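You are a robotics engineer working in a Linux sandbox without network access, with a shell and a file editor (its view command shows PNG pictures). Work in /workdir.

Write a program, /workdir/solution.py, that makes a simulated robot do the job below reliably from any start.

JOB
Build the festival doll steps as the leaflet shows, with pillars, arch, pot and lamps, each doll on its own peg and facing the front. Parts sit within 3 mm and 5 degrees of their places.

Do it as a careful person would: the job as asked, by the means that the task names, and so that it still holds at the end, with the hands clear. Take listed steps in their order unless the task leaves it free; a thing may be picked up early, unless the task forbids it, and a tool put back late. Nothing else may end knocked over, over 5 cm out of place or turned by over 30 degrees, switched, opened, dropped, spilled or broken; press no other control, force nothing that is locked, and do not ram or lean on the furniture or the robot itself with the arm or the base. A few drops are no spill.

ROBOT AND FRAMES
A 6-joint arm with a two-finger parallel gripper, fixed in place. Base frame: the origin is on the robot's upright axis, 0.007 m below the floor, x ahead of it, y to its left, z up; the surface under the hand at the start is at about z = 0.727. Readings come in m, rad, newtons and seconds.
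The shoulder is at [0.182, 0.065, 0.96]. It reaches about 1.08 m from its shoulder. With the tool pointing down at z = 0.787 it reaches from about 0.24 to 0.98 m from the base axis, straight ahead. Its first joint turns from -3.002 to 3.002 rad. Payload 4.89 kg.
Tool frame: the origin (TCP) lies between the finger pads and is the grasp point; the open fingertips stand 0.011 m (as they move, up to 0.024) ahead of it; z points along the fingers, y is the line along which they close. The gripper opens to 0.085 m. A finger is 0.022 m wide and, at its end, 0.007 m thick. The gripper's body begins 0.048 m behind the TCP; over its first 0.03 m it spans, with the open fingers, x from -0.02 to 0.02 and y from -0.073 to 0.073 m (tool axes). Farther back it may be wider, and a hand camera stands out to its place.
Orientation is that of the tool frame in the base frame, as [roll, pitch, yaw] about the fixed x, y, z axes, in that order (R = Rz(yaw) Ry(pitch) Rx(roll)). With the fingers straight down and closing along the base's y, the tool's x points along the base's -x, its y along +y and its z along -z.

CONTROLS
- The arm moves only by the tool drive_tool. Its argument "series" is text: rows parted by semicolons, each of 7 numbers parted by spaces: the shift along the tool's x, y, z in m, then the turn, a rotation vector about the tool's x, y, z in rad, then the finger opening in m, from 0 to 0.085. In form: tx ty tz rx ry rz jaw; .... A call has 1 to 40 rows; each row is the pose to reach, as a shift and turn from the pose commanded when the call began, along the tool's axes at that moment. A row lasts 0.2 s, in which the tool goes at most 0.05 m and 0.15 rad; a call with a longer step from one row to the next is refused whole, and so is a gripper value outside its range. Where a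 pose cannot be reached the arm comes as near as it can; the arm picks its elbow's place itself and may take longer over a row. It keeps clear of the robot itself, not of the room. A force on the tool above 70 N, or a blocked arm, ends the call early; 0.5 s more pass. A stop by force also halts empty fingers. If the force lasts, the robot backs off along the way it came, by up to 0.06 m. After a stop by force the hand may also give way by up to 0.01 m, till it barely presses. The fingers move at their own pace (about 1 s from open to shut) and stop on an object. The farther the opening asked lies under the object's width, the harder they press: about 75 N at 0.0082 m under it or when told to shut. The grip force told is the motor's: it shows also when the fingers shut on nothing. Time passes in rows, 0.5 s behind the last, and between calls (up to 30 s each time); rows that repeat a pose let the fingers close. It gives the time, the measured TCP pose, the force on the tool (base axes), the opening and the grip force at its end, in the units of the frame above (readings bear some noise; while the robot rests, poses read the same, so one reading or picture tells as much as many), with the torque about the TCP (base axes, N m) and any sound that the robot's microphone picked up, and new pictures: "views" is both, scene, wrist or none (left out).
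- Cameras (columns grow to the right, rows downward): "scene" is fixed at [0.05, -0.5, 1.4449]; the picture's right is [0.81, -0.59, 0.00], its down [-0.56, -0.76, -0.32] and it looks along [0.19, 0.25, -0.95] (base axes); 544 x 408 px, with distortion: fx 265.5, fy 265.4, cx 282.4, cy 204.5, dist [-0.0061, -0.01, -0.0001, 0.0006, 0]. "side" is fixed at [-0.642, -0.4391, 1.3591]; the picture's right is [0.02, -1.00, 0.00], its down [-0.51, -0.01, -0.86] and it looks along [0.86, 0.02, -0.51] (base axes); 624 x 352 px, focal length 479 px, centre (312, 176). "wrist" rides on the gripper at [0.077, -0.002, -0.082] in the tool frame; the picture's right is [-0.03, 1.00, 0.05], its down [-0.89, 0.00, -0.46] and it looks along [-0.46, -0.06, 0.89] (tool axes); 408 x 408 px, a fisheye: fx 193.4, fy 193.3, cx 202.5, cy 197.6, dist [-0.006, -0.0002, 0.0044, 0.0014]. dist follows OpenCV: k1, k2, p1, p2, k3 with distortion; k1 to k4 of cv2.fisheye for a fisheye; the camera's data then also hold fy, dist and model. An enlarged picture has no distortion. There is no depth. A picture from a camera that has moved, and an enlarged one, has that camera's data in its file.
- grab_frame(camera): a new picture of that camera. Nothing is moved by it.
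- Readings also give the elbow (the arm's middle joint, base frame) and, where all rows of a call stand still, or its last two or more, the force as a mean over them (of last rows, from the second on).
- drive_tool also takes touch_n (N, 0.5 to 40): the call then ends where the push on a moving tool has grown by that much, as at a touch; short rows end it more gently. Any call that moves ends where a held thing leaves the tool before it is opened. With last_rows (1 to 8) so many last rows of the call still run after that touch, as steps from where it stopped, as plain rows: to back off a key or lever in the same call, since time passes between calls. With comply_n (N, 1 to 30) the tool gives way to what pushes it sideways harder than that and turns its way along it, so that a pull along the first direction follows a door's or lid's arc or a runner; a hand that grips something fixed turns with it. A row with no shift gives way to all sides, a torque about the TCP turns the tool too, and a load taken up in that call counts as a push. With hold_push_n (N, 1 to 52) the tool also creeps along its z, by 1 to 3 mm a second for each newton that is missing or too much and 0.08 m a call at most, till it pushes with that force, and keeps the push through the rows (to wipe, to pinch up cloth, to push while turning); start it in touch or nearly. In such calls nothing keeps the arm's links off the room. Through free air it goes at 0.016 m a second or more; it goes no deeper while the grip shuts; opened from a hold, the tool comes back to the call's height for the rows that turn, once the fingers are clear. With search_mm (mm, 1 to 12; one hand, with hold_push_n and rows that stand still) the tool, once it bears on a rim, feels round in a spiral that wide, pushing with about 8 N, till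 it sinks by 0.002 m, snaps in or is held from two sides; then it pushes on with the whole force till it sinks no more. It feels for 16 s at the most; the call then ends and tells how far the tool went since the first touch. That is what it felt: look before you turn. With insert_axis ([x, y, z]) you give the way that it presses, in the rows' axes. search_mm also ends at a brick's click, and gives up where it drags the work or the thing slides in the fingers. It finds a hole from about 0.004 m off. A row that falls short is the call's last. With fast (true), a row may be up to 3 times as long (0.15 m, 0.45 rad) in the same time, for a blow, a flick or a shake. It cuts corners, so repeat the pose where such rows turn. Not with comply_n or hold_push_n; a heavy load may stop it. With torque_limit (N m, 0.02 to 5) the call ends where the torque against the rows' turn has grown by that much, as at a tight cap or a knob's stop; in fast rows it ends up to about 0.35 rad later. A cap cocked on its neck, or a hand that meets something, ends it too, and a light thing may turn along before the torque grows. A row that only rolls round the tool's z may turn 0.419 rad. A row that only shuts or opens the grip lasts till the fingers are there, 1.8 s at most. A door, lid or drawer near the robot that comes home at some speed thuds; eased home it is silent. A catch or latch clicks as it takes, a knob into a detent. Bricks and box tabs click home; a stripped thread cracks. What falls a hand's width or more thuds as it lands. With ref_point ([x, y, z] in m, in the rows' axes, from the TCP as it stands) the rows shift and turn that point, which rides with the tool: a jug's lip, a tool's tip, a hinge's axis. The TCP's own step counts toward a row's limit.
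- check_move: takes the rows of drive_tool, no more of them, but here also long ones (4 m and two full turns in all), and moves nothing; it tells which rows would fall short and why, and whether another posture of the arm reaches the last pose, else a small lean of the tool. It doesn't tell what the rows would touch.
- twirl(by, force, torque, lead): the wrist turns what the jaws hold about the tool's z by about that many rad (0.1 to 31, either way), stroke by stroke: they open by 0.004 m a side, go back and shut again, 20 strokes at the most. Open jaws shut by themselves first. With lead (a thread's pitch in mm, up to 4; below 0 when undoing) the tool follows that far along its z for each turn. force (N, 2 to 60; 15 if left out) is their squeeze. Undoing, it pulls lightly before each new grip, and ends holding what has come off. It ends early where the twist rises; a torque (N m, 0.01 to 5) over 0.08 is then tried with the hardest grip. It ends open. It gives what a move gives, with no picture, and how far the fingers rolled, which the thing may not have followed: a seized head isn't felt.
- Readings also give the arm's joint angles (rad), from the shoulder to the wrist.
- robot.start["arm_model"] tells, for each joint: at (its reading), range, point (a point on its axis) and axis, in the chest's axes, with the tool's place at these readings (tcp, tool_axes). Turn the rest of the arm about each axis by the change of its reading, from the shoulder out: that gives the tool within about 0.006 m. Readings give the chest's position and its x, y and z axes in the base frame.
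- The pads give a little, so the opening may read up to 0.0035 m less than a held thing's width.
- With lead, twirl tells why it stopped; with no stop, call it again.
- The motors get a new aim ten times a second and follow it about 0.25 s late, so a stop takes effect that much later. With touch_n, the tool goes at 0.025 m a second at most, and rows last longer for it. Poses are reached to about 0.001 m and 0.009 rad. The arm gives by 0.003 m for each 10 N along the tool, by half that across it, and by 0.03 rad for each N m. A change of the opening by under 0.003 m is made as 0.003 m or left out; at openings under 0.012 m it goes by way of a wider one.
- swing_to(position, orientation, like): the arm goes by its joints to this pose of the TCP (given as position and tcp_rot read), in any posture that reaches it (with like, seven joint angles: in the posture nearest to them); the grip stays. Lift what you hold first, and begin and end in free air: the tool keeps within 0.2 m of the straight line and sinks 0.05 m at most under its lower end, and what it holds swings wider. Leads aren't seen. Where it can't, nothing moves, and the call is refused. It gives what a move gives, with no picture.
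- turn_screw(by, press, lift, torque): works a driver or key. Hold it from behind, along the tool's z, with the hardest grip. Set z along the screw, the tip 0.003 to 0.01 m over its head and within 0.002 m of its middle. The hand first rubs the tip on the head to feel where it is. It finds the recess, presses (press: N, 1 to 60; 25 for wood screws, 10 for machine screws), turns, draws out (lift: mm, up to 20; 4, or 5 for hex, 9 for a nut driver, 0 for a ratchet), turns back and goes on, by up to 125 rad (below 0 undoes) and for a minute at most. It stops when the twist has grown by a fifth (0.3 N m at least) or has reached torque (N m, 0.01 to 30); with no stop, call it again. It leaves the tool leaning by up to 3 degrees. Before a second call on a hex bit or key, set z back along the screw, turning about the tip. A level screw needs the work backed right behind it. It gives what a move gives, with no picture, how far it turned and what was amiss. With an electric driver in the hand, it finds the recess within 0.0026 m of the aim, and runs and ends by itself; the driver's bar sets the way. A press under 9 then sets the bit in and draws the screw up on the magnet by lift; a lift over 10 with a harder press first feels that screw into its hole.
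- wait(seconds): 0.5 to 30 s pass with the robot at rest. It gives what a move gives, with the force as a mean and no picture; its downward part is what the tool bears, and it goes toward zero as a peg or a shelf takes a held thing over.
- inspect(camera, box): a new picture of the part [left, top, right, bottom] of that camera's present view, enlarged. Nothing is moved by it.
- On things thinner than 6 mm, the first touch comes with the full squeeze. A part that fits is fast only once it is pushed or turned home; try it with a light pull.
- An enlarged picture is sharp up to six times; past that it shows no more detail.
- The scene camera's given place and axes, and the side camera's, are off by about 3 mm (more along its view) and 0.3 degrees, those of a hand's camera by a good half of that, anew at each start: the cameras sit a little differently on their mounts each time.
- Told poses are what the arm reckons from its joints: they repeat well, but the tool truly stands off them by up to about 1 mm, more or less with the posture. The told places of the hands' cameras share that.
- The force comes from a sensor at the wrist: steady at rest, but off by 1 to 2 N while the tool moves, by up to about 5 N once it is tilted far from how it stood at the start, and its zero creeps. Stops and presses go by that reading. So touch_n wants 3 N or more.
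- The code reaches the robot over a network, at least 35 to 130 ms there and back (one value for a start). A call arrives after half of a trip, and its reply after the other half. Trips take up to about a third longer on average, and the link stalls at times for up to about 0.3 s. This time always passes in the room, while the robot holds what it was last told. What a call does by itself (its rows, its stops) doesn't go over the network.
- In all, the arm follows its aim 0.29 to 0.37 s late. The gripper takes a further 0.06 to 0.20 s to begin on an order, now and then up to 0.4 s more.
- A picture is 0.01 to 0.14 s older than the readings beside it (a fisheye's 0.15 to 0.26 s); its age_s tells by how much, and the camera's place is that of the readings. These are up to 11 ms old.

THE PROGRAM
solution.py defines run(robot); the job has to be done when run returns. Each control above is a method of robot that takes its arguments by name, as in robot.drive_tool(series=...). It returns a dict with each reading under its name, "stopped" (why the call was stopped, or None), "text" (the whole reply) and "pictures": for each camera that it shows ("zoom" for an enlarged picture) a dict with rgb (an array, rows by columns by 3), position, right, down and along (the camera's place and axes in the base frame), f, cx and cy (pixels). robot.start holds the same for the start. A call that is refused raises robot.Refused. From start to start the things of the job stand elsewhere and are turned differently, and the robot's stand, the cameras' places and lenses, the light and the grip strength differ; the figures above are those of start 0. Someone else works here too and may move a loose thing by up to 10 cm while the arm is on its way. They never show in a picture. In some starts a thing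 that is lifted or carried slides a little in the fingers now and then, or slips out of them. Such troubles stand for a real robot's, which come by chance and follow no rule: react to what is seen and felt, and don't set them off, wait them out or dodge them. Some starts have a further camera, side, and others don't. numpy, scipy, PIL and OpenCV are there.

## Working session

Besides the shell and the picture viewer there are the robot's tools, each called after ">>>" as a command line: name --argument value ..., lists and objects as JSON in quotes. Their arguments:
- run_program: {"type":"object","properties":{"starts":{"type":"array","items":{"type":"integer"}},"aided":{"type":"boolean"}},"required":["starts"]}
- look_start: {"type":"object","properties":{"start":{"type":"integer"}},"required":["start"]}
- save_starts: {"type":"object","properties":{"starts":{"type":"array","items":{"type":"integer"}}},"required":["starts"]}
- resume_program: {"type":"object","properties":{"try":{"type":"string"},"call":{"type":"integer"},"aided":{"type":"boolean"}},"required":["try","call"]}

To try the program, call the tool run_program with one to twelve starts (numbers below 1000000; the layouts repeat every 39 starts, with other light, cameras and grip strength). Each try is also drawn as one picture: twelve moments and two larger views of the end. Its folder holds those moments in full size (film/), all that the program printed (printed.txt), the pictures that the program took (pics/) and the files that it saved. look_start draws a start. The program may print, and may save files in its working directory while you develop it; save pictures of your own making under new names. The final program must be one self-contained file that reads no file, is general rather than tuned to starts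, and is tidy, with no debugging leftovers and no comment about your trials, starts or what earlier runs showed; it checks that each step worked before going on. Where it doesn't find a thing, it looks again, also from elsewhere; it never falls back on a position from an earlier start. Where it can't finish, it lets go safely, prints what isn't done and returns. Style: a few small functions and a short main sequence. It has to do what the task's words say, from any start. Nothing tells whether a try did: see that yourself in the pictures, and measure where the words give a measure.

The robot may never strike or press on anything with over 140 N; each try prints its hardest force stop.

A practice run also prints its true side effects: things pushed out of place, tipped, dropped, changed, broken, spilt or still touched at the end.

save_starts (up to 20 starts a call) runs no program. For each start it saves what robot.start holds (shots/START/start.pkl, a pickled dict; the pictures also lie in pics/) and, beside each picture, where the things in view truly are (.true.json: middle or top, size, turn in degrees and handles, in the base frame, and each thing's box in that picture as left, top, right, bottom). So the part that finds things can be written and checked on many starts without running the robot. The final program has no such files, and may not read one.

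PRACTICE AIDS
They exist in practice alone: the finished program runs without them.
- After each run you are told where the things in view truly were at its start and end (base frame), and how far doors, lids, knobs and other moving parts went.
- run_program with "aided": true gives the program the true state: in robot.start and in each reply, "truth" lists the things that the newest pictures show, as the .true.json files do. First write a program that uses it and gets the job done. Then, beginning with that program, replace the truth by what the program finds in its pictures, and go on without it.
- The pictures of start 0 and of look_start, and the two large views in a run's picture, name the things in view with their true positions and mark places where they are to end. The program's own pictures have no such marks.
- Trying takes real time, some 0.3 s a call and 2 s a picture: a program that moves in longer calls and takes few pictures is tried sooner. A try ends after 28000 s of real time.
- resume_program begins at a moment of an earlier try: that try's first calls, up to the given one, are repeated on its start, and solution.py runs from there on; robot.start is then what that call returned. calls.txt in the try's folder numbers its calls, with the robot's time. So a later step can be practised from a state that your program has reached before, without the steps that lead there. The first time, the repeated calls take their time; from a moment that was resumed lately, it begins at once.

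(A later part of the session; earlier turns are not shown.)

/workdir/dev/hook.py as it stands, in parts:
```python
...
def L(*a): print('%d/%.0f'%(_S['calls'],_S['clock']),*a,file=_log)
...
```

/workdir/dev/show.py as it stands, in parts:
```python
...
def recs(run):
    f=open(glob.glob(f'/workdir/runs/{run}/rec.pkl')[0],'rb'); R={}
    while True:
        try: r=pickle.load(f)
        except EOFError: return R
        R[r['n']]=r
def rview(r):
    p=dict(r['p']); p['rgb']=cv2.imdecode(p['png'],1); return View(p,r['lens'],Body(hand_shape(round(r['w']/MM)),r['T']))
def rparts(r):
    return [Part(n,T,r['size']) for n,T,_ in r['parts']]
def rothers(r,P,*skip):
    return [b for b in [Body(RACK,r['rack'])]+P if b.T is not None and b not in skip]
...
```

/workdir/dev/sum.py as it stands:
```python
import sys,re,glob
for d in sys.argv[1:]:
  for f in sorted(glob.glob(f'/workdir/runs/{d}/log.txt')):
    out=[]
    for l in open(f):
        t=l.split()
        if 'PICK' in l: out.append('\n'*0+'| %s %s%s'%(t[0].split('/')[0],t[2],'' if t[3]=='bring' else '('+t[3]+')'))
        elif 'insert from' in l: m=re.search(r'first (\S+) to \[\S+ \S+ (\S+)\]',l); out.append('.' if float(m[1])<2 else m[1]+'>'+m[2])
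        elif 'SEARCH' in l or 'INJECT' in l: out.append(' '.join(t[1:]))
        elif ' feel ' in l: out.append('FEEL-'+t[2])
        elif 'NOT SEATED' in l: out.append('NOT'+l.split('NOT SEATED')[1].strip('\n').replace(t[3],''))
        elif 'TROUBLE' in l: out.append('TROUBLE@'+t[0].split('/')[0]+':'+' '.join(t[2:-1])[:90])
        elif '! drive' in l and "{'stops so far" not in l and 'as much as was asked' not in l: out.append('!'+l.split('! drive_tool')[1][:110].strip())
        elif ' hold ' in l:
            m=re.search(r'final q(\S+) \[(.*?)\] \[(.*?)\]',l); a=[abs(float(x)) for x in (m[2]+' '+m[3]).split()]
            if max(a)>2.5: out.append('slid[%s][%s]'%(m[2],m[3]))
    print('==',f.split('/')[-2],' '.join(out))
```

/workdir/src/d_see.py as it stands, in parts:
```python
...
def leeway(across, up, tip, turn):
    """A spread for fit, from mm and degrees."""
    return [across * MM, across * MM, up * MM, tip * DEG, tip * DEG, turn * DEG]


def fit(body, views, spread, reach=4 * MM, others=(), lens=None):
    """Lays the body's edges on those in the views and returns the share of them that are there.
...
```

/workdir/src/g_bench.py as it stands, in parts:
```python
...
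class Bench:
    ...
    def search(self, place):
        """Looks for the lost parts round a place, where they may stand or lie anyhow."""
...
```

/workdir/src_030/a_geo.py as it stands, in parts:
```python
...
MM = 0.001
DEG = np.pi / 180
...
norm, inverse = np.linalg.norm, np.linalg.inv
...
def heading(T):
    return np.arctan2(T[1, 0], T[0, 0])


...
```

```bash
cd /workdir; python3 dev/sum.py '036*'; grep -n -A200 "INJECT shift (0.002" runs/036_start163/log.txt | cut -c1-170 | head -50; echo; grep -A100 "INJECT shift (0.004" runs/036_start166/log.txt | cut -c1-170 | head -70
```

```text
== 036_start163 INJECT shift (0.05, 0.03, 15) | 64 side TROUBLE@76:the seat of the side is not where it was FEEL-set_down | 105 side 10.2>0.2 INJECT shift (0.004, -0.003, 1.5) | 138 side 11.2>11.2 11.1>11.1 10.7>0.8 INJECT shift (-0.02, 0.015, -6) | 188 tread TROUBLE@198:the seat of the tread is not where it was FEEL-set_down | 226 tread 7.7>3.8 7.7>3.9 8.3>8.2 8.1>3.7 5.8>-0.4 | 293 tread . INJECT shift (0.002, 0.002, 0.5) | 325 tread 25.2>12.6 slid[-0.0 0.1 -0.2][-0.8 4.6 0.1] 29.9>17.5 29.9>29.9 slid[0.0 -0.1 -0.1][-0.0 -3.2 -0.0] 29.9>30.0 slid[-0.2 -0.5 -0.1][-0.1 -3.3 -0.0] 29.8>29.6 slid[0.2 -0.4 -0.5][-0.2 -3.4 -0.1] 24.6>18.0 30.3>29.9 24.8>17.6 FEEL-insert 29.5>29.5 slid[-0.1 -0.1 -1.0][-0.5 -3.0 -0.0] TROUBLE@433:the tread does not go home FEEL-set_down | 462 tread 24.9>18.7 25.2>6.0 30.2>18.9 slid[-0.3 0.1 -0.1][0.7 -6.8 0.6] 24.6>21.7 slid[-0.2 -0.1 0.3][-0.1 -6.3 0.0] 10.9>9.4 FEEL-insert FEEL-insert FEEL-insert FEEL-insert FEEL-insert TROUBLE@544:the tread does not go home FEEL-set_down | 577 tread FEEL-insert FEEL-insert FEEL-insert FEEL-insert FEEL-insert FEEL-insert FEEL-insert FEEL-insert FEEL-insert 15.2>10.8 TROUBLE@624:the tread does not go home FEEL-set_down
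== 036_start166 INJECT shift (0.05, 0.03, 15) | 64 side FEEL-insert FEEL-insert TROUBLE@81:the seat of the side is not where it was FEEL-set_down | 110 side slid[-0.0 0.4 7.4][0.1 0.0 -0.1] 9.5>0.1 INJECT shift (0.004, -0.003, 1.5) | 142 side 10.8>10.5 10.6>11.2 10.7>10.7 10.8>10.6 9.3>-0.9 INJECT shift (-0.02, 0.015, -6) | 206 tread FEEL-insert FEEL-insert FEEL-insert FEEL-insert FEEL-insert FEEL-insert FEEL-insert FEEL-insert FEEL-insert FEEL-insert TROUBLE@245:the tread does not go home FEEL-set_down NOT  [8.7 -2.4 -0.4] tilt 0.3 turn 1.8 NOT  [1.0 -2.8 -0.2] tilt 0.2 turn 0.3 | 274 tread slid[6.5 0.9 10.7][0.5 1.9 -0.0] . | 305 tread FEEL-pick . INJECT shift (0.002, 0.002, 0.5) | 336 tread 26.4>13.0 slid[-0.4 0.2 0.3][-0.4 4.2 -0.1] 26.0>26.0 24.6>14.4 FEEL-insert FEEL-insert FEEL-insert FEEL-insert FEEL-insert FEEL-insert FEEL-insert TROUBLE@400:the tread does not go home FEEL-set_down | 428 tread 10.9>5.5 11.2>5.6 11.0>5.4 FEEL-insert 10.6>5.6 FEEL-insert FEEL-insert FEEL-insert FEEL-insert FEEL-insert TROUBLE@496:the tread does not go home FEEL-set_down | 524 tread FEEL-insert FEEL-insert FEEL-insert FEEL-insert FEEL-insert FEEL-insert FEEL-insert FEEL-insert FEEL-insert FEEL-insert TROUBLE@566:the tread does not go home FEEL-set_down
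123:317/589 INJECT shift (0.002, 0.002, 0.5)
124-320/593   fit examine tread [77] q0.82 [0.6 0.4 -0.6][-1.1 -0.1 -0.1]
125-323/596   fit examine tread [77, 78] q0.86 [-0.1 -0.1 0.3][-0.0 0.2 0.1]
126-325/596 PICK tread bring yaw -180 lean -0 [0 -0 17] room 3.5
127-328/602   fit pick tread [79] q0.88 [-0.8 -0.5 0.0][-0.0 -0.0 0.1]
128-333/615   width 48.0
129-336/619   hold tread [80] q0 0.84 qz 0.80 qf 0.84 final q0.84 [-1.0 0.1 0.0] [-0.2 -0.0 0.2]
130-336/619   fit insert side [80] q0.00 [0.0 -0.0 0.0][-0.0 0.0 -0.0]
131-336/619   fit insert side [80] q0.00 [0.0 -0.0 0.0][-0.0 -0.0 -0.0]
132-346/662   insert from [-0.8 0.3 30.3][0.3 0.0 0.0] first 25.2 to [-2.1 1.4 12.6] F [-1.2 1.1 12.3]
133-347/662   hold tread [81] q0 0.46 qz 0.53 qf 0.83 final q0.83 [-0.0 0.1 -0.2] [-0.8 4.6 0.1]
134-349/665   hold tread [82] q0 0.86 qz 0.86 qf 0.86 final q0.86 [-0.3 -0.3 0.0] [-0.1 -0.0 -0.0]
135-349/665   fit insert side [82] q0.00 [0.0 -0.0 0.0][-0.0 0.0 -0.0]
136-349/665   fit insert side [82] q0.00 [0.0 -0.0 0.0][-0.0 -0.0 -0.0]
137-360/709   insert from [0.3 0.2 29.9][-0.3 0.3 0.4] first 29.9 to [-4.7 -1.9 17.5] F [0.9 -1.7 6.5]
138-361/709   hold tread [83] q0 0.72 qz 0.72 qf 0.79 final q0.79 [0.1 0.1 -0.6] [-0.6 -2.3 0.2]
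139-363/713   hold tread [84] q0 0.81 qz 0.83 qf 0.83 final q0.81 [0.2 0.1 -0.0] [0.2 0.0 0.1]
140-363/713   fit insert side [84] q0.00 [0.0 -0.0 0.0][-0.0 0.0 -0.0]
141-363/713   fit insert side [84] q0.00 [0.0 -0.0 0.0][-0.0 -0.0 -0.0]
142-370/736   insert from [-1.5 0.2 29.9][0.1 0.4 0.3] first 29.9 to [-2.9 0.7 29.9] F [0.9 -0.6 -0.8]
143-371/736   hold tread [85] q0 0.67 qz 0.66 qf 0.82 final q0.82 [0.0 -0.1 -0.1] [-0.0 -3.2 -0.0]
144-373/739   hold tread [86] q0 0.83 qz 0.83 qf 0.83 final q0.83 [-0.3 0.3 -0.0] [0.0 -0.1 -0.0]
145-373/739   fit insert side [86] q0.00 [0.0 -0.0 0.0][-0.0 0.0 -0.0]
146-373/739   fit insert side [86] q0.00 [0.0 -0.0 0.0][-0.0 -0.0 -0.0]
147-380/763   insert from [0.2 -1.0 29.9][-0.0 0.3 -0.0] first 29.9 to [-1.5 -2.4 30.0] F [-2.1 0.8 0.7]
148-381/763   hold tread [87] q0 0.78 qz 0.79 qf 0.85 final q0.85 [-0.2 -0.5 -0.1] [-0.1 -3.3 -0.0]
149-383/766   hold tread [88] q0 0.85 qz 0.86 qf 0.86 final q0.85 [0.0 0.3 -0.0] [0.1 0.0 0.2]
150-383/766   fit insert side [88] q0.00 [0.0 -0.0 0.0][-0.0 0.0 -0.0]
151-383/766   fit insert side [88] q0.00 [0.0 -0.0 0.0][-0.0 -0.0 -0.0]
152-389/788   insert from [0.1 1.2 29.6][-0.1 0.1 0.3] first 29.8 to [1.8 1.2 29.6] F [0.6 -0.6 -1.2]
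153-390/788   hold tread [89] q0 0.73 qz 0.72 qf 0.84 final q0.84 [0.2 -0.4 -0.5] [-0.2 -3.4 -0.1]
154-392/791   hold tread [90] q0 0.78 qz 0.78 qf 0.78 final q0.78 [-0.2 0.3 -0.0] [0.0 0.1 -0.0]
155-392/791   fit insert side [90] q0.00 [0.0 -0.0 0.0][-0.0 0.0 -0.0]
156-392/791   fit insert side [90] q0.00 [0.0 -0.0 0.0][-0.0 -0.0 -0.0]
157-400/822   insert from [-1.1 -0.6 29.9][0.1 -0.0 0.0] first 24.6 to [-2.2 -0.3 18.0] F [1.3 -1.1 6.0]
158-401/822   hold tread [91] q0 0.79 qz 0.78 qf 0.79 final q0.79 [-0.2 0.2 -0.0] [-0.1 -0.1 -0.0]
159-403/826   hold tread [92] q0 0.78 qz 0.80 qf 0.80 final q0.78 [0.5 -0.3 0.1] [0.1 0.2 0.0]
160-403/826   fit insert side [92] q0.00 [0.0 -0.0 0.0][-0.0 0.0 -0.0]
161-403/826   fit insert side [92] q0.00 [0.0 -0.0 0.0][-0.0 -0.0 -0.0]
162-409/848   insert from [1.4 0.2 30.1][-0.2 -0.2 -0.2] first 30.3 to [2.5 1.0 29.9] F [0.1 0.5 2.6]
163-410/848   hold tread [93] q0 0.74 qz 0.74 qf 0.80 final q0.74 [-0.5 0.1 -0.1] [0.0 -2.1 0.1]
164-412/851   hold tread [94] q0 0.79 qz 0.75 qf 0.80 final q0.79 [-0.4 -0.2 -0.1] [-0.2 -0.7 0.0]
165-412/851   fit insert side [94] q0.00 [0.0 -0.0 0.0][-0.0 0.0 -0.0]
166-412/851   fit insert side [94] q0.00 [0.0 -0.0 0.0][-0.0 -0.0 -0.0]
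167-419/882   insert from [-0.9 1.1 29.5][0.0 0.1 -0.2] first 24.8 to [1.3 0.8 17.6] F [1.7 -1.0 7.7]
168-420/882   hold tread [95] q0 0.81 qz 0.81 qf 0.81 final q0.81 [0.2 0.3 0.0] [0.1 -0.0 -0.2]
169-422/885   hold tread [96] q0 0.81 qz 0.82 qf 0.83 final q0.81 [0.3 0.1 0.1] [0.1 0.0 0.1]
170-422/885   fit insert side [96] q0.00 [0.0 -0.0 0.0][-0.0 0.0 -0.0]
171-422/885   fit insert side [96] q0.00 [0.0 -0.0 0.0][-0.0 -0.0 -0.0]
172-423/888   feel insert -23.3 went [-2.7 -1.2 -20.6] F [0.4 0.7 3.2]

134/243 INJECT shift (0.004, -0.003, 1.5)
137/246   fit examine side [38] q0.84 [2.0 1.2 -2.9][0.4 -0.2 -0.6]
140/249   fit examine side [38, 39] q0.79 [-2.1 -1.5 2.4][-0.5 0.4 0.6]
142/249 PICK side bring yaw 90 lean -0 [-47 0 106] room 30.0
145/254   fit pick side [40] q0.83 [0.2 -0.5 0.0][0.0 -0.0 0.2]
149/265   width 50.2
152/271   hold side [41] q0 0.89 qz 0.86 qf 0.89 final q0.89 [-0.2 1.1 0.0] [-0.0 0.1 0.2]
152/271   fit insert plinth [41] q0.33 [-1.0 1.6 0.0][0.0 0.0 0.3]
157/286   insert from [-0.6 -0.2 15.1][-0.1 -0.0 -0.1] first 10.8 to [0.3 -0.5 10.5] F [0.4 0.1 4.8]
158/286   hold side [42] q0 0.88 qz 0.88 qf 0.88 final q0.88 [0.3 0.4 -0.0] [-0.2 0.2 -0.0]
160/290   hold side [43] q0 0.89 qz 0.89 qf 0.89 final q0.89 [-0.1 -0.6 0.0] [0.1 -0.1 0.0]
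160/290   fit insert plinth [43] q0.34 [-0.5 -1.1 0.0][0.0 0.0 -0.1]
165/305   insert from [0.1 -0.2 15.7][-0.0 -0.1 0.1] first 10.6 to [1.0 -1.4 11.2] F [-0.7 0.0 4.1]
166/305   hold side [44] q0 0.89 qz 0.89 qf 0.89 final q0.89 [-0.1 0.2 0.0] [-0.0 -0.2 -0.0]
168/308   hold side [45] q0 0.88 qz 0.86 qf 0.88 final q0.88 [-0.3 -0.1 0.0] [0.0 0.1 0.0]
168/308   fit insert plinth [45] q0.34 [0.1 1.2 0.0][0.0 0.0 0.1]
174/324   insert from [0.2 1.5 16.1][-0.2 0.1 -0.0] first 10.7 to [3.2 0.8 10.7] F [-0.4 0.0 3.5]
175/324   hold side [46] q0 0.89 qz 0.89 qf 0.89 final q0.89 [0.4 0.4 -0.0] [-0.1 0.2 -0.1]
177/328   hold side [47] q0 0.90 qz 0.90 qf 0.90 final q0.90 [0.1 -0.2 -0.0] [0.1 -0.1 0.0]
177/328   fit insert plinth [47] q0.33 [-0.2 -0.4 0.0][0.0 0.0 -0.2]
182/343   insert from [-1.2 -1.4 15.1][-0.3 -0.0 0.2] first 10.8 to [-1.1 -1.2 10.6] F [-0.3 1.2 6.9]
183/343   hold side [48] q0 0.90 qz 0.90 qf 0.90 final q0.90 [0.1 0.1 -0.0] [-0.2 -0.0 0.0]
185/346   hold side [49] q0 0.89 qz 0.88 qf 0.89 final q0.89 [-0.3 0.4 -0.0] [-0.1 0.1 -0.0]
185/346   fit insert plinth [49] q0.92 [-2.3 2.0 0.0][0.0 0.0 -1.5]
189/360   insert from [1.0 0.0 14.8][-0.2 0.1 0.1] first 9.3 to [0.9 -0.1 -0.9] F [-0.1 1.7 4.7]
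190/360   hold side [50] q0 0.89 qz 0.89 qf 0.89 final q0.89 [0.2 -0.2 -0.0] [-0.0 0.2 0.1]
195/368   fit examine side [51] q0.91 [-0.2 -0.2 0.0][0.0 -0.1 0.1]
198/371   fit examine side [51, 52] q0.90 [-0.2 -0.2 0.6][-0.4 0.1 0.1]
198/371 SEATED side [0.4 -0.2 -0.3] tilt 0.2 turn 0.1
198/371 INJECT shift (-0.02, 0.015, -6)
201/378   fit examine tread [53] q0.90 [-0.1 -0.1 -0.4][1.3 -0.3 -0.0]
204/381   fit examine tread [53, 54] q0.90 [0.1 -0.1 0.1][0.1 0.0 0.0]
206/381 PICK tread bring yaw -180 lean 30 [-6 -0 19] room 3.3
209/385   fit pick tread [55] q0.90 [0.1 0.0 0.0][-0.0 -0.0 0.0]
213/397   width 47.9
216/401   hold tread [56] q0 0.68 qz 0.85 qf 0.87 final q0.87 [-0.2 0.0 1.1] [0.1 -0.2 0.0]
216/401   fit insert side [56] q0.35 [0.3 0.1 0.0][0.0 0.0 0.0]
216/401   fit insert side [56] q0.68 [-0.2 -0.6 0.0][0.0 0.0 0.1]
217/403   feel insert -25.6 went [0.3 -0.1 -0.4] F [-0.7 0.2 0.2]
219/405   hold tread [57] q0 0.87 qz 0.87 qf 0.87 final q0.87 [-0.3 0.2 0.2] [-0.2 -0.0 0.1]
219/405   fit insert side [57] q0.00 [0.0 -0.0 0.0][0.0 0.0 0.0]
219/405   fit insert side [57] q0.77 [-0.0 -0.1 0.0][0.0 -0.0 -0.0]
220/407   feel insert -26.1 went [-0.1 0.0 -0.6] F [0.6 -0.2 1.8]
222/409   hold tread [58] q0 0.86 qz 0.87 qf 0.87 final q0.86 [0.3 -0.2 -0.2] [0.2 0.1 -0.0]
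222/409   fit insert side [58] q0.00 [0.4 0.1 0.0][0.0 0.0 0.0]
222/409   fit insert side [58] q0.70 [0.1 -0.3 0.0][0.0 0.0 0.0]
223/412   feel insert -25.8 went [0.3 -0.2 -0.5] F [0.3 -0.5 1.0]
225/413   hold tread [59] q0 0.88 qz 0.87 qf 0.88 final q0.88 [0.0 0.2 -0.0] [-0.1 -0.0 0.0]
225/413   fit insert side [59] q0.00 [0.0 0.0 0.0][0.0 0.0 -0.0]
225/413   fit insert side [59] q0.74 [0.3 -0.1 -0.0][0.0 0.0 0.0]
226/416   feel insert -26.2 went [-0.1 -0.1 -1.0] F [0.3 -0.4 1.6]
228/417   hold tread [60] q0 0.87 qz 0.88 qf 0.87 final q0.87 [-0.1 -0.1 0.1] [-0.0 0.1 -0.0]
228/417   fit insert side [60] q0.36 [0.7 0.8 0.0][0.0 0.0 0.1]
228/417   fit insert side [60] q0.63 [-0.1 -0.4 0.0][-0.0 0.0 0.0]
229/420   feel insert -26.1 went [0.2 -0.4 -0.8] F [-0.6 -0.4 0.4]
231/421   hold tread [61] q0 0.85 qz 0.87 qf 0.87 final q0.85 [0.2 -0.0 -0.1] [-0.2 0.2 0.1]
231/421   fit insert side [61] q0.00 [0.0 0.0 0.0][0.0 0.0 -0.0]
231/421   fit insert side [61] q0.77 [0.2 0.1 -0.0][0.0 0.0 -0.0]
232/424   feel insert -25.9 went [-0.2 -0.2 -0.4] F [0.5 -0.7 1.6]
234/425   hold tread [62] q0 0.87 qz 0.87 qf 0.87 final q0.87 [-0.2 -0.2 0.1] [0.3 -0.1 -0.1]
234/425   fit insert side [62] q0.28 [0.0 -0.1 0.0][0.0 0.0 -0.0]
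234/425   fit insert side [62] q0.64 [0.2 -0.0 0.0][0.0 0.0 0.0]
235/428   feel insert -25.6 went [0.1 -0.4 -0.2] F [0.5 -0.1 0.7]
237/430   hold tread [63] q0 0.86 qz 0.87 qf 0.87 final q0.86 [0.1 0.2 -0.1] [-0.1 0.0 0.0]
237/430   fit insert side [63] q0.39 [0.2 0.4 0.0][0.0 0.0 0.0]
237/430   fit insert side [63] q0.72 [0.0 -0.3 0.0][0.0 -0.0 -0.0]
238/432   feel insert -25.7 went [0.2 -0.1 -0.3] F [0.4 -0.5 0.1]
240/434   hold tread [64] q0 0.88 qz 0.88 qf 0.88 final q0.88 [-0.1 -0.2 0.1] [-0.1 0.1 0.1]
240/434   fit insert side [64] q0.00 [0.0 0.0 0.0][0.0 0.0 -0.0]
240/434   fit insert side [64] q0.72 [0.1 -0.2 0.0][0.0 -0.0 0.0]
```

```bash
cd /workdir && cat dev/sum.py; python3 - <<'EOF'
import glob,re,collections
st=collections.defaultdict(list)
for f in sorted(glob.glob('runs/02[5-9]_*/log.txt')+glob.glob('runs/03[0-4]_*/log.txt')):
    cnt=collections.Counter(); cur=None; qs=[]
    for l in open(f):
        if ' SEATED ' in l and 'NOT' not in l: cnt[l.split()[2]]+=1
        m=re.search(r'PICK (\w+) bring',l)
        if m: cur=m[1]+str(cnt[m[1]]); qs=[]; first=True
        m=re.search(r'fit insert \w+ \[\d+\] q([\d.]+)',l)
        if m: qs.append(float(m[1]))
        if 'hold' in l and qs and first: st[cur].append(qs); first=False
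for k,v in st.items(): print(k,len(v),'none seen',sum(max(q)==0 for q in v),'some unseen',sum(min(q)==0 for q in v),'low',sum(0<min([x for x in q if x]or[0])<0.55 for q in v))
EOF
python3 dev/sum.py '03[0-2]*' | sed -e 's/| [0-9]* \(red\|green\).*//' | cut -c1-260
```

```text
import sys,re,glob
for d in sys.argv[1:]:
  for f in sorted(glob.glob(f'/workdir/runs/{d}/log.txt')):
    out=[]
    for l in open(f):
        t=l.split()
        if 'PICK' in l: out.append('\n'*0+'| %s %s%s'%(t[0].split('/')[0],t[2],'' if t[3]=='bring' else '('+t[3]+')'))
        elif 'insert from' in l: m=re.search(r'first (\S+) to \[\S+ \S+ (\S+)\]',l); out.append('.' if float(m[1])<2 else m[1]+'>'+m[2])
        elif 'SEARCH' in l or 'INJECT' in l: out.append(' '.join(t[1:]))
        elif ' feel ' in l: out.append('FEEL-'+t[2])
        elif 'NOT SEATED' in l: out.append('NOT'+l.split('NOT SEATED')[1].strip('\n').replace(t[3],''))
        elif 'TROUBLE' in l: out.append('TROUBLE@'+t[0].split('/')[0]+':'+' '.join(t[2:-1])[:90])
        elif '! drive' in l and "{'stops so far" not in l and 'as much as was asked' not in l: out.append('!'+l.split('! drive_tool')[1][:110].strip())
        elif ' hold ' in l:
            m=re.search(r'final q(\S+) \[(.*?)\] \[(.*?)\]',l); a=[abs(float(x)) for x in (m[2]+' '+m[3]).split()]
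            if max(a)>2.5: out.append('slid[%s][%s]'%(m[2],m[3]))
    print('==',f.split('/')[-2],' '.join(out))
side0 42 none seen 0 some unseen 0 low 0
side1 41 none seen 0 some unseen 0 low 0
tread0 40 none seen 0 some unseen 34 low 0
tread1 37 none seen 0 some unseen 34 low 0
tread2 36 none seen 35 some unseen 36 low 0
pot0 34 none seen 0 some unseen 0 low 1
red0 36 none seen 0 some unseen 0 low 0
green0 35 none seen 0 some unseen 0 low 0
pillar0 34 none seen 0 some unseen 0 low 0
pillar1 34 none seen 0 some unseen 0 low 0
arch0 31 none seen 30 some unseen 31 low 0
pink0 33 none seen 0 some unseen 0 low 0
blue0 30 none seen 0 some unseen 0 low 0
yellow0 35 none seen 0 some unseen 0 low 0
orange0 30 none seen 0 some unseen 0 low 0
white0 34 none seen 0 some unseen 0 low 0
purple0 31 none seen 0 some unseen 0 low 0
lamp0 31 none seen 0 some unseen 0 low 0
lamp1 29 none seen 0 some unseen 0 low 0
arch1 1 none seen 1 some unseen 1 low 0
== 030_start129 | 64 side . | 95 side . | 129 tread !{'stopped': 'stopped in row 8: the held thing left the tool; the commanded pose is now the measured one', 'st TROUBLE@137:the part slipped out of the fingers SEARCH [38] tread[0.107 -0.432 0.753] tilt 2 m1.9
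== 030_start138 | 64 side . | 96 side 10.2>-0.1 | 128 tread !{'stopped': 'stopped in row 8: the held thing left the tool; the commanded pose is now the measured one', 'st TROUBLE@135:the part slipped out of the fingers SEARCH [38] tread[0.097 -0.482 0.745] til
== 030_start140 | 64 side . | 100 side INJECT side 12/27 TROUBLE@109:slip SEARCH [31] side[0.417 -0.397 0.826] tilt 90 m1.57 TROUBLE@161:there is no room to take the side TROUBLE@198:there is no room to take the side TROUBLE@235:there is no room to take the si
== 030_start141 | 64 side . | 95 side . | 126 tread . | 159 tread . | 191 tread INJECT tread 5/14 TROUBLE@202:slip SEARCH [52] tread[0.191 -0.432 0.781] tilt 29 m1.72 | 238 tread . | 270 pot !{'heard': 'thud'} INJECT pot 7/15 TROUBLE@279:slip SEARCH [70] pot[0
== 030_start154 | 64 side . | 99 side . | 132 tread . | 165 tread . | 197 tread INJECT tread 4/13 TROUBLE@209:slip SEARCH [52] tread[0.384 -0.183 0.777] tilt 21 m1.67 | 245 tread . | 276 pot INJECT pot 11/14 TROUBLE@285:slip SEARCH [70] pot[0.489 0.001 0.893] 
== 030_start155 | 64 side . | 94 side . | 129 tread . | 163 tread . | 194 tread . | 226 pot . 
== 032_start141 | 64 side . | 94 side . | 127 tread . | 158 tread . | 188 tread . | 220 pot . 
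== 032_start160 | 64 side . | 96 side 10.2>0.1 | 127 tread . | 160 tread . | 194 tread . | 227 pot . 
== 032_start162 | 64 side . | 95 side . | 127 tread . | 157 tread !{'stopped': 'stopped in row 9: the held thing left the tool; the commanded pose is now the measured one', 'st TROUBLE@166:the part slipped out of the fingers SEARCH [45] tread[0.229 -0.438 0.78
== 032_start167 | 64 side . | 97 side . | 130 tread . | 162 tread . | 193 tread . | 224 pot . 
== 032_start176 | 64 side . | 95 side . | 126 tread . | 158 tread . | 189 tread . | 220 pot . 
== 032_start177 | 64 side . | 96 side . | 127 tread . | 157 tread !{'stopped': 'stopped in row 7: the held thing left the tool; the commanded pose is now the measured one', 'st TROUBLE@166:the part slipped out of the fingers SEARCH [45] tread[0.260 -0.482 0.76
```

```bash
cd /workdir && grep -A22 "^433/.*TROUBLE" runs/036_start163/log.txt | cut -c1-170; cat dev/t23.py | head -30
```

```text
433/916 TROUBLE the tread does not go home insert<bring<put<put<build
437/921   hold tread [99] q0 0.79 qz 0.80 qf 0.80 final q0.79 [-0.1 0.1 -0.0] [0.0 -0.0 -0.2]
439/927   feel set_down -22.0 went [0.2 -0.2 -9.0] F [-0.6 0.0 0.8]
453/947   fit follow_plinth plinth [100, 101, 102] q0.83 [-2.5 -2.7 0.0][0.0 0.0 -0.5]
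453/947 SEATED side [-0.3 1.6 0.1] tilt 0.2 turn -1.3
453/947 SEATED side [1.6 0.1 0.4] tilt 0.3 turn 0.0
453/947 SEATED tread [-0.4 0.9 0.0] tilt 0.5 turn -0.1
453/947 SEATED tread [-1.2 0.1 0.3] tilt 0.8 turn -0.2
456/952   fit examine tread [103] q0.90 [-0.7 -0.5 -2.3][0.7 -0.5 -0.1]
459/954   fit examine tread [103, 104] q0.89 [-0.1 -0.2 -0.3][-0.3 0.1 0.0]
460/954   ! check_move {'would fall short': "row 5, 6, 7, 8, 9, 10, 11, 12, 13, 14, 15, 16, 17, 18, 19, 20, 21, 22, 23, 24, 25, 26 (row 5: the arm would meet the robot's 
462/954 PICK tread bring yaw -180 lean -10 [2 -0 19] room 4.0
466/965   fit pick tread [105] q0.83 [0.4 0.3 0.0][-0.0 0.0 0.0]
470/977   width 48.0
473/981   hold tread [106] q0 0.75 qz 0.77 qf 0.77 final q0.75 [-0.1 0.2 -0.0] [-0.1 0.0 -0.0]
473/981   fit insert side [106] q0.00 [0.0 -0.0 0.0][-0.0 -0.0 0.0]
473/981   fit insert side [106] q0.00 [0.0 0.0 0.0][0.0 0.0 0.0]
481/1013   insert from [-0.1 -0.8 29.4][-0.1 0.2 -0.2] first 24.9 to [1.3 -2.9 18.7] F [0.5 -0.3 9.1]
482/1013   hold tread [107] q0 0.75 qz 0.79 qf 0.79 final q0.75 [-0.4 0.5 -0.1] [-0.1 0.0 -0.0]
484/1017   hold tread [108] q0 0.71 qz 0.72 qf 0.75 final q0.71 [0.2 -0.4 0.0] [-0.1 -0.1 -0.0]
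484/1017   fit insert side [108] q0.00 [0.0 -0.0 0.0][-0.0 -0.0 0.0]
484/1017   fit insert side [108] q0.00 [0.0 0.0 0.0][0.0 0.0 0.0]
491/1043   insert from [-0.4 0.4 29.4][-0.2 -0.1 0.2] first 25.2 to [-1.0 2.4 6.0] F [1.5 -0.9 3.3]
from dev.show import *
R=recs(sys.argv[1])
for n in range(int(sys.argv[2]),int(sys.argv[3])):
    r=R[n]; print(n,r['call'],'tcp',r['T'][:3,3].round(3),'yaw %.0f'%(heading(r['T'])/DEG),[(kind(t),t['centre'],t['tilt']) for t in r['truth'] if kind(t) in sys.argv[4:]])
```

```bash
cd /workdir && cat dev/show.py; cat py
```

```text
from dev.lib import *
def recs(run):
    f=open(glob.glob(f'/workdir/runs/{run}/rec.pkl')[0],'rb'); R={}
    while True:
        try: r=pickle.load(f)
        except EOFError: return R
        R[r['n']]=r
def rview(r):
    p=dict(r['p']); p['rgb']=cv2.imdecode(p['png'],1); return View(p,r['lens'],Body(hand_shape(round(r['w']/MM)),r['T']))
def rparts(r):
    return [Part(n,T,r['size']) for n,T,_ in r['parts']]
def rothers(r,P,*skip):
    return [b for b in [Body(RACK,r['rack'])]+P if b.T is not None and b not in skip]
if __name__=='__main__':
    R=recs(sys.argv[1]); ims=[]
    for a in sys.argv[2:]:
        n=int(a.rstrip('rn')); r=R[n]; v=rview(r); st=R.get(n+1,r) if a.endswith('n') else r
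        im=draw(v,[] if a.endswith('r') else rothers(st,rparts(st)),1)
        cv2.putText(im,'%d %s'%(n,r['by']),(3,12),0,.4,(0,255,255)); ims.append(im)
    mont(ims,'/workdir/v/a.png',min(4,len(ims)))
#!/bin/sh
cd /workdir; PYTHONPATH=/workdir:$PYTHONPATH exec python3 "$@"
```

```bash
cd /workdir && head -20 dev/lib.py; cat > dev/t72.py <<'EOF'
from dev.show import *
import re
def rel(a,b): D=inverse(a)@b; return np.r_[D[:3,3]/MM,heading(D)/DEG]
for f in sorted(glob.glob('/workdir/runs/03[2-6]_*/log.txt')):
    run=f.split('/')[-2]; L=[l for l in open(f) if 'fit follow_plinth' in l and float(re.search(r' q(\S+)',l)[1])>.65]
    if not L: continue
    R=recs(run)
    for l in L[:5]:
        ns=eval(re.search(r'\[.*?\]',l)[0]); nxt=R.get(ns[-1]+1)
        if not nxt: continue
        P=rparts(nxt); V=[rview(R[n]) for n in ns]; out=[]
        for p,(n,T,s) in zip(P,nxt['parts']):
            if s and n in('side','tread','pillar'):
                q=fit(p,V,leeway(2,0,0.5,1),6*MM,rothers(nxt,P,p)); out.append('%s q%.2f %s'%(n[0],q,' '.join('%.1f'%x for x in rel(T,p.T)[[0,1,3]])))
        print(run[:3],run[-3:],ns[0],' | '.join(out))
EOF
./py dev/t72.py
```

```text
from dev.util import mont,pickle,json,rect
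import sys,glob,time
for f in sorted(glob.glob('/workdir/src/*.py')): exec(compile(open(f).read(),f,'exec'))
def mkview(d,lens=None,w=85):
    T=np.eye(4);T[:3,:3]=d['tR'];T[:3,3]=d['tp']
    return View(d,lens,Body(hand_shape(w),T))
def draw(v,bodies,k=2):
    im=cv2.resize(v.rgb.astype(np.uint8)[...,::-1],None,fx=k,fy=k,interpolation=cv2.INTER_CUBIC)
    for b in bodies:
        t=Traces(b,v,[o for o in bodies if o is not b],0.001)
        if not len(t.points): continue
        _,s=t.pull(np.zeros(len(t.uv)),0.25*MM)
        for u,q in zip(t.uv,s): cv2.circle(im,tuple(int(x) for x in ((u+.5)*k-.5)*16),10,(0,255,0) if q>0.5 else (0,0,255),-1,cv2.LINE_AA,4)
    return im
def kind(t):
    n=t['name'].split(); return n[0] if n[-1]=='doll' else n[-1]
def tbody(t,size):
    k=kind(t); return Body(KIT[k],pose([*t['centre'][:2],t['foot_top_z'][0]],(t['yaw']-(0 if k in('tread','arch') else 90))*DEG),size)
def load9(s,run='009'):
    S=pickle.load(open(f'runs/{run}_start{s}/data.pkl','rb'))
032 162 50 s q0.85 0.4 -0.4 -0.1 | s q0.87 0.0 -0.4 -0.1 | t q0.83 -0.1 -0.5 -0.1
032 162 126 s q0.73 0.7 -0.6 -0.4 | s q0.79 1.1 0.3 0.2 | t q0.82 -0.1 0.2 -0.0 | t q0.74 -0.3 0.7 -0.1 | t q0.77 -0.2 -0.7 -0.1 | p q0.76 -0.1 -0.7 -0.0 | p q0.73 0.4 0.3 0.0
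032 162 131 s q0.75 0.7 -0.3 -0.3 | s q0.79 -0.2 -0.1 -0.2 | t q0.83 -0.1 0.2 -0.1 | t q0.75 -0.3 0.7 -0.2 | t q0.76 -0.1 -0.9 -0.1 | p q0.75 0.2 -0.7 -0.0 | p q0.72 0.6 0.3 0.0
032 162 136 s q0.76 0.9 -0.8 -0.5 | s q0.79 -0.2 -0.5 -0.3 | t q0.81 -0.1 0.2 -0.1 | t q0.74 -0.3 0.7 -0.2 | t q0.76 -0.2 -0.7 -0.1 | p q0.76 -0.0 -0.8 -0.0 | p q0.73 0.5 0.4 0.0
032 167 114 s q0.85 1.1 0.4 -0.2 | s q0.84 0.4 0.4 -0.2 | t q0.82 0.1 0.8 0.0 | t q0.77 -0.1 0.4 0.0 | t q0.78 0.2 -0.1 -0.0 | p q0.81 -0.5 0.2 -0.0 | p q0.88 -0.9 -0.2 -0.0
032 177 50 s q0.85 0.3 -0.0 -0.0 | s q0.88 0.3 0.6 -0.2 | t q0.81 -0.6 -0.4 -0.1
032 177 62 s q0.83 0.3 -0.1 -0.1 | s q0.87 0.2 0.4 -0.2 | t q0.79 -0.7 -0.4 -0.0
032 177 164 s q0.82 0.1 0.5 -0.0 | s q0.87 0.6 0.3 -0.3 | t q0.82 0.1 -0.1 0.1 | t q0.74 -0.0 -0.2 -0.1 | t q0.82 0.4 -0.4 -0.1 | p q0.67 -0.0 0.2 0.0 | p q0.77 -0.4 -0.1 -0.0
033 161 36 s q0.88 0.4 -0.4 -0.0
033 161 75 s q0.74 0.2 0.1 0.1 | s q0.83 -0.2 0.2 -0.0 | t q0.85 -0.0 0.2 0.1 | t q0.76 0.0 -0.2 -0.0 | t q0.80 0.1 -0.3 0.0
033 161 123 s q0.80 -0.0 0.1 0.1 | s q0.81 0.1 0.1 0.1 | t q0.85 -0.1 0.1 0.1 | t q0.77 -0.1 -0.2 -0.0 | t q0.81 -0.2 -0.3 0.0
033 161 141 s q0.76 0.4 0.0 -0.1 | s q0.81 0.2 0.2 -0.0 | t q0.83 -0.1 0.3 -0.1 | t q0.76 -0.1 -0.0 -0.1 | t q0.78 -0.2 -0.2 0.2 | p q0.78 0.2 0.1 0.0
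033 161 159 s q0.77 -0.5 0.3 0.0 | s q0.83 0.3 0.2 0.1 | t q0.86 -0.3 -0.6 -0.1 | t q0.75 0.1 0.1 -0.1 | t q0.80 -0.0 0.4 0.0 | p q0.83 -0.2 0.1 0.0 | p q0.84 0.0 0.1 0.0
033 162 43 s q0.88 0.3 -0.0 -0.1 | s q0.89 0.1 0.5 -0.1
033 162 70 s q0.80 0.4 -0.1 -0.0 | s q0.80 -1.2 -0.2 -0.2 | t q0.83 -0.2 -0.0 -0.0 | t q0.74 -0.0 0.0 -0.0 | t q0.78 -0.2 -0.1 -0.0
033 162 79 s q0.76 0.4 0.0 -0.0 | s q0.77 -0.1 0.1 0.0 | t q0.83 -0.3 0.0 -0.0 | t q0.76 -0.0 0.1 0.0 | t q0.77 -0.2 -0.2 -0.0
033 162 97 s q0.76 0.6 -0.0 0.0 | s q0.77 0.2 0.2 0.2 | t q0.82 -0.2 -0.0 -0.1 | t q0.74 0.1 0.1 0.0 | t q0.77 0.3 0.3 -0.1
033 162 144 s q0.74 1.0 -0.0 -0.0 | s q0.75 1.3 0.5 0.3 | t q0.82 -0.1 0.1 -0.1 | t q0.77 0.2 0.1 -0.0 | t q0.77 0.4 0.1 -0.2 | p q0.72 0.1 0.8 0.0 | p q0.76 0.3 -0.9 -0.0
033 163 55 s q0.78 0.1 -1.0 -0.2 | s q0.78 -0.0 -0.0 -0.2 | t q0.70 -0.3 -0.8 0.1
033 163 69 s q0.79 0.1 -0.8 -0.2 | s q0.77 0.5 -0.1 -0.2 | t q0.70 -0.1 -0.5 0.0
033 163 83 s q0.79 0.1 -0.8 -0.2 | s q0.77 -0.0 -0.0 -0.2 | t q0.71 -0.2 -0.3 -0.0
033 164 50 s q0.80 -0.1 -0.5 -0.3 | s q0.83 0.2 -0.3 -0.2 | t q0.76 -0.0 0.1 -0.3
033 164 55 s q0.79 0.1 -0.5 -0.2 | s q0.83 0.4 -0.3 -0.2 | t q0.76 -0.2 0.0 -0.3
033 164 60 s q0.79 -0.1 -0.4 -0.3 | s q0.83 0.2 -0.4 -0.2 | t q0.76 -0.1 0.1 -0.3
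033 166 36 s q0.87 -0.1 -0.3 -0.2
033 166 68 s q0.85 -0.6 -0.9 0.0 | s q0.87 -0.7 0.1 -0.1 | t q0.78 -0.3 1.0 -0.2 | t q0.78 -0.3 1.3 -0.2
033 166 131 s q0.83 -0.1 -1.0 -0.1 | s q0.83 -0.6 0.3 -0.1 | t q0.79 -0.2 0.8 -0.1 | t q0.77 -0.3 1.1 -0.1 | t q0.82 -0.1 0.1 -0.1
033 166 171 s q0.80 -0.0 -0.1 -0.0 | s q0.85 0.3 0.2 -0.1 | t q0.79 0.1 0.8 -0.0 | t q0.76 -0.1 1.1 -0.1 | t q0.84 -0.2 -0.7 -0.2 | p q0.74 -0.5 0.5 -0.0 | p q0.77 -0.9 -0.3 -0.0
033 166 176 s q0.81 0.3 0.1 -0.1 | s q0.82 0.3 0.1 -0.0 | t q0.78 0.1 0.7 -0.1 | t q0.74 0.2 1.1 -0.1 | t q0.83 0.1 -0.8 -0.2 | p q0.77 -0.5 0.9 -0.0 | p q0.78 -0.7 -0.2 -0.0
033 169 71 s q0.78 0.4 -0.5 0.1 | s q0.81 -1.1 0.1 0.1 | t q0.73 -0.6 0.3 0.1 | t q0.78 -0.4 0.5 0.3 | t q0.79 -0.3 -0.1 0.1
033 169 88 s q0.79 -0.1 -0.1 0.3 | s q0.79 -0.9 0.2 0.0 | t q0.71 -0.5 0.3 0.1 | t q0.76 -0.3 0.5 0.2 | t q0.79 -0.2 -0.3 0.1
033 169 150 s q0.69 0.7 0.6 0.1 | s q0.80 0.2 0.5 0.2 | t q0.73 -0.5 0.4 0.1 | t q0.78 -0.3 0.6 0.2 | t q0.79 -0.1 -0.3 -0.0 | p q0.75 -0.5 0.5 0.0 | p q0.79 -0.5 -0.0 -0.0
033 169 168 s q0.77 0.2 0.4 -0.0 | s q0.80 0.2 0.6 0.1 | t q0.74 -0.1 -0.4 0.0 | t q0.77 -0.2 0.6 0.2 | t q0.78 -0.0 -0.3 0.0 | p q0.75 -0.4 0.3 0.0 | p q0.77 -0.4 -0.0 -0.0
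033 169 187 s q0.75 0.8 0.2 -0.0 | s q0.80 0.2 0.4 0.1 | t q0.74 -0.1 -0.5 0.1 | t q0.77 -0.3 0.6 0.2 | t q0.80 -0.0 -0.2 -0.0 | p q0.76 -0.4 0.3 0.0 | p q0.78 -0.5 0.1 0.0
034 166 38 s q0.88 0.2 0.1 -0.1 | s q0.90 0.2 0.3 -0.2
034 166 44 s q0.89 0.3 0.0 -0.1 | s q0.90 0.2 0.2 -0.1
034 169 64 s q0.73 0.5 -0.7 -0.1 | s q0.82 0.8 0.4 -0.1 | t q0.73 -0.6 0.5 0.0 | t q0.78 -0.3 0.7 0.1 | t q0.78 -0.5 -0.1 0.1
034 169 125 s q0.75 0.6 -0.2 -0.2 | s q0.80 1.2 0.9 0.0 | t q0.75 -0.5 1.0 0.0 | t q0.77 -0.2 0.8 0.0 | t q0.79 0.1 -0.1 -0.1 | p q0.74 -0.0 0.0 0.0 | p q0.77 -0.2 -0.3 0.0
034 169 159 s q0.79 0.7 -0.3 -0.2 | s q0.75 -0.6 0.4 -0.1 | t q0.73 -0.2 -0.4 0.1 | t q0.79 -0.3 0.9 0.0 | t q0.78 0.2 -0.1 -0.1 | p q0.74 -0.1 0.1 -0.0 | p q0.80 -0.1 -0.2 0.0
034 169 177 s q0.77 0.4 -0.2 -0.2 | s q0.76 0.7 0.8 -0.1 | t q0.74 0.1 -0.5 -0.1 | t q0.78 -0.4 1.0 0.0 | t q0.76 0.2 -0.2 -0.1 | p q0.71 0.0 -0.2 0.0 | p q0.78 -0.4 -0.2 0.0
034 169 200 s q0.79 0.4 -0.0 -0.1 | s q0.80 1.2 1.2 0.1 | t q0.73 0.2 -0.5 -0.1 | t q0.77 -0.3 0.9 0.1 | t q0.78 0.1 -0.2 -0.1 | p q0.73 0.1 -0.0 0.0 | p q0.76 -0.4 -0.2 0.0
034 170 115 s q0.77 1.1 0.4 0.2 | s q0.78 -0.1 0.7 0.1 | t q0.75 0.3 -0.8 0.1 | t q0.79 0.5 0.2 -0.1 | t q0.79 0.2 -0.3 -0.3 | p q0.80 1.5 0.7 -0.0 | p q0.79 0.9 0.6 0.0
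034 170 162 s q0.77 1.3 0.2 0.0 | s q0.81 0.4 0.8 0.1 | t q0.79 0.3 -0.0 -0.2 | t q0.81 0.5 0.3 -0.0 | t q0.82 0.1 -0.2 -0.4 | p q0.78 1.4 0.5 -0.0 | p q0.79 0.7 0.6 0.0
034 170 184 s q0.77 1.4 0.3 0.0 | s q0.82 -0.1 0.8 0.1 | t q0.78 0.3 -0.1 -0.3 | t q0.81 1.0 0.7 0.1 | t q0.79 0.1 -0.3 -0.4 | p q0.80 1.4 0.6 -0.0 | p q0.77 0.8 0.5 -0.0
034 170 193 s q0.79 1.2 0.1 -0.1 | s q0.84 -0.1 0.7 0.1 | t q0.80 0.4 0.0 -0.3 | t q0.82 1.0 0.8 0.1 | t q0.80 0.2 -0.1 -0.4 | p q0.77 1.3 0.6 0.0 | p q0.81 0.7 0.6 0.0
034 170 205 s q0.77 1.3 0.4 0.0 | s q0.83 -0.4 0.7 0.0 | t q0.79 0.5 0.0 -0.3 | t q0.80 1.0 0.7 0.1 | t q0.81 0.2 -0.2 -0.4 | p q0.77 1.3 0.7 -0.0 | p q0.78 0.9 0.7 0.0
034 174 64 s q0.78 0.4 -0.3 -0.2 | s q0.77 -0.3 -1.6 0.1 | t q0.75 -0.3 0.6 -0.2 | t q0.83 -0.3 1.2 -0.0 | t q0.82 -0.2 0.2 -0.1
034 174 70 s q0.78 0.2 -0.3 -0.2 | s q0.79 -0.5 -1.6 0.0 | t q0.75 -0.3 0.3 -0.3 | t q0.84 -0.4 1.1 -0.0 | t q0.81 -0.4 0.1 -0.1
034 174 76 s q0.74 0.6 -0.1 -0.2 | s q0.78 -0.6 -1.8 0.0 | t q0.74 -0.2 0.4 -0.3 | t q0.83 -0.4 1.0 0.0 | t q0.81 -0.5 0.2 -0.1
034 174 84 s q0.78 0.8 -0.2 0.0 | s q0.79 -0.6 -2.0 -0.0 | t q0.74 -0.6 -0.9 0.3 | t q0.83 -0.9 0.8 0.2 | t q0.80 -1.6 -0.8 0.6
034 174 105 s q0.77 1.0 0.0 0.2 | s q0.78 -0.3 -1.9 0.1 | t q0.75 -0.5 -1.0 0.3 | t q0.82 -0.9 0.6 0.3 | t q0.81 -0.3 -0.2 0.1
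035 163 26 
035 163 52 s q0.84 -5.7 2.6 -1.4 | s q0.87 0.1 -0.1 -0.1
035 163 79 s q0.46 -2.5 -1.5 -0.5 | s q0.87 -0.5 -0.3 0.1
035 163 106 s q0.46 -3.8 -1.4 -0.3 | s q0.86 -0.1 -0.1 0.0
035 166 30 
035 166 63 s q0.55 -2.6 1.7 -1.7 | s q0.90 -0.5 3.1 -0.4
035 166 90 s q0.54 -4.7 -0.1 -1.6 | s q0.90 -0.3 1.3 0.3
036 163 26 
036 163 52 s q0.85 -2.1 1.2 0.0 | s q0.88 0.2 -1.6 1.4
036 163 100 s q0.83 -1.6 -0.2 -0.2 | s q0.44 -2.3 1.3 1.9 | t q0.77 -0.5 2.6 1.1 | t q0.66 -0.4 2.2 0.3
036 163 122 s q0.43 -6.2 -1.8 -0.2 | s q0.42 -5.0 -1.3 0.4 | t q0.78 -0.5 7.4 -0.1 | t q0.63 -1.8 5.6 0.1
036 166 28 
036 166 67 s q0.92 0.0 -0.4 0.2 | s q0.91 0.1 0.3 0.0
036 166 101 s q0.84 1.0 -1.1 0.1 | s q0.58 -10.3 -0.8 -0.2 | t q0.64 -0.6 1.9 1.5 | t q0.68 -0.0 4.1 1.7
036 166 122 s q0.85 0.9 -0.8 -0.1 | s q0.35 -6.0 -2.4 1.2 | t q0.63 0.2 2.4 1.8 | t q0.65 -1.3 4.7 2.5
```

```bash
cd /workdir && python3 - <<'EOF'
import glob,re,collections
for f in sorted(glob.glob('runs/02[0-9]_*/log.txt')+glob.glob('runs/03[0-4]_*/log.txt')):
    cur=None; n=[]
    for l in list(open(f))+['PICK x bring']:
        m=re.search(r'PICK (\w+) ',l)
        if m:
            if len(n)>1: print(f[5:17],cur,' '.join(n))
            cur=m[1]; n=[]
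        if 'insert from' in l: m=re.search(r'first (\S+) to \[\S+ \S+ (\S+)\]',l); n.append(m[1]+'>'+m[2] if m else '?')
        if 'feel insert' in l: n.append('F')
EOF
```

```text
022_start111 side 9.7>3.8 10.5>3.0 11.6>10.2 14.8>13.7 14.5>13.9 11.4>9.6
022_start44/ side 10.5>8.8 0.3>0.3
022_start58/ side 11.8>11.8 11.8>11.8 12.5>12.3 10.5>9.2 10.0>8.6 10.5>10.5
022_start75/ side 10.0>9.7 -0.5>-0.5
022_start91/ side 10.6>8.6 10.5>9.6 10.9>-0.1
027_start135 yellow F F F F F F F F F F
027_start135 yellow F F F F F F F F F F
027_start135 yellow F F F F F F F F F F
027_start135 yellow F F 7.4>0.7
027_start135 lamp 6.2>3.6 5.9>4.1 5.5>3.2 7.6>3.6 5.8>3.5 6.8>2.2
028_start137 tread 7.9>7.5 -0.3>-0.3
028_start140 orange 10.7>3.1 10.1>3.3 3.4>3.3 10.9>10.8 11.1>10.9 10.8>3.3 10.9>10.9 9.8>3.3 10.9>3.5 11.1>10.8
029_start143 pink F F F F F F F 2.8>2.5
032_start162 arch 13.2>8.7 8.9>8.6 3.9>3.5 3.2>3.1
034_start170 arch 12.1>7.4 11.3>2.7 12.2>7.2 11.8>2.7 12.0>7.3 12.3>7.2 11.0>3.0 12.0>7.1 12.0>7.4 12.3>7.8
```

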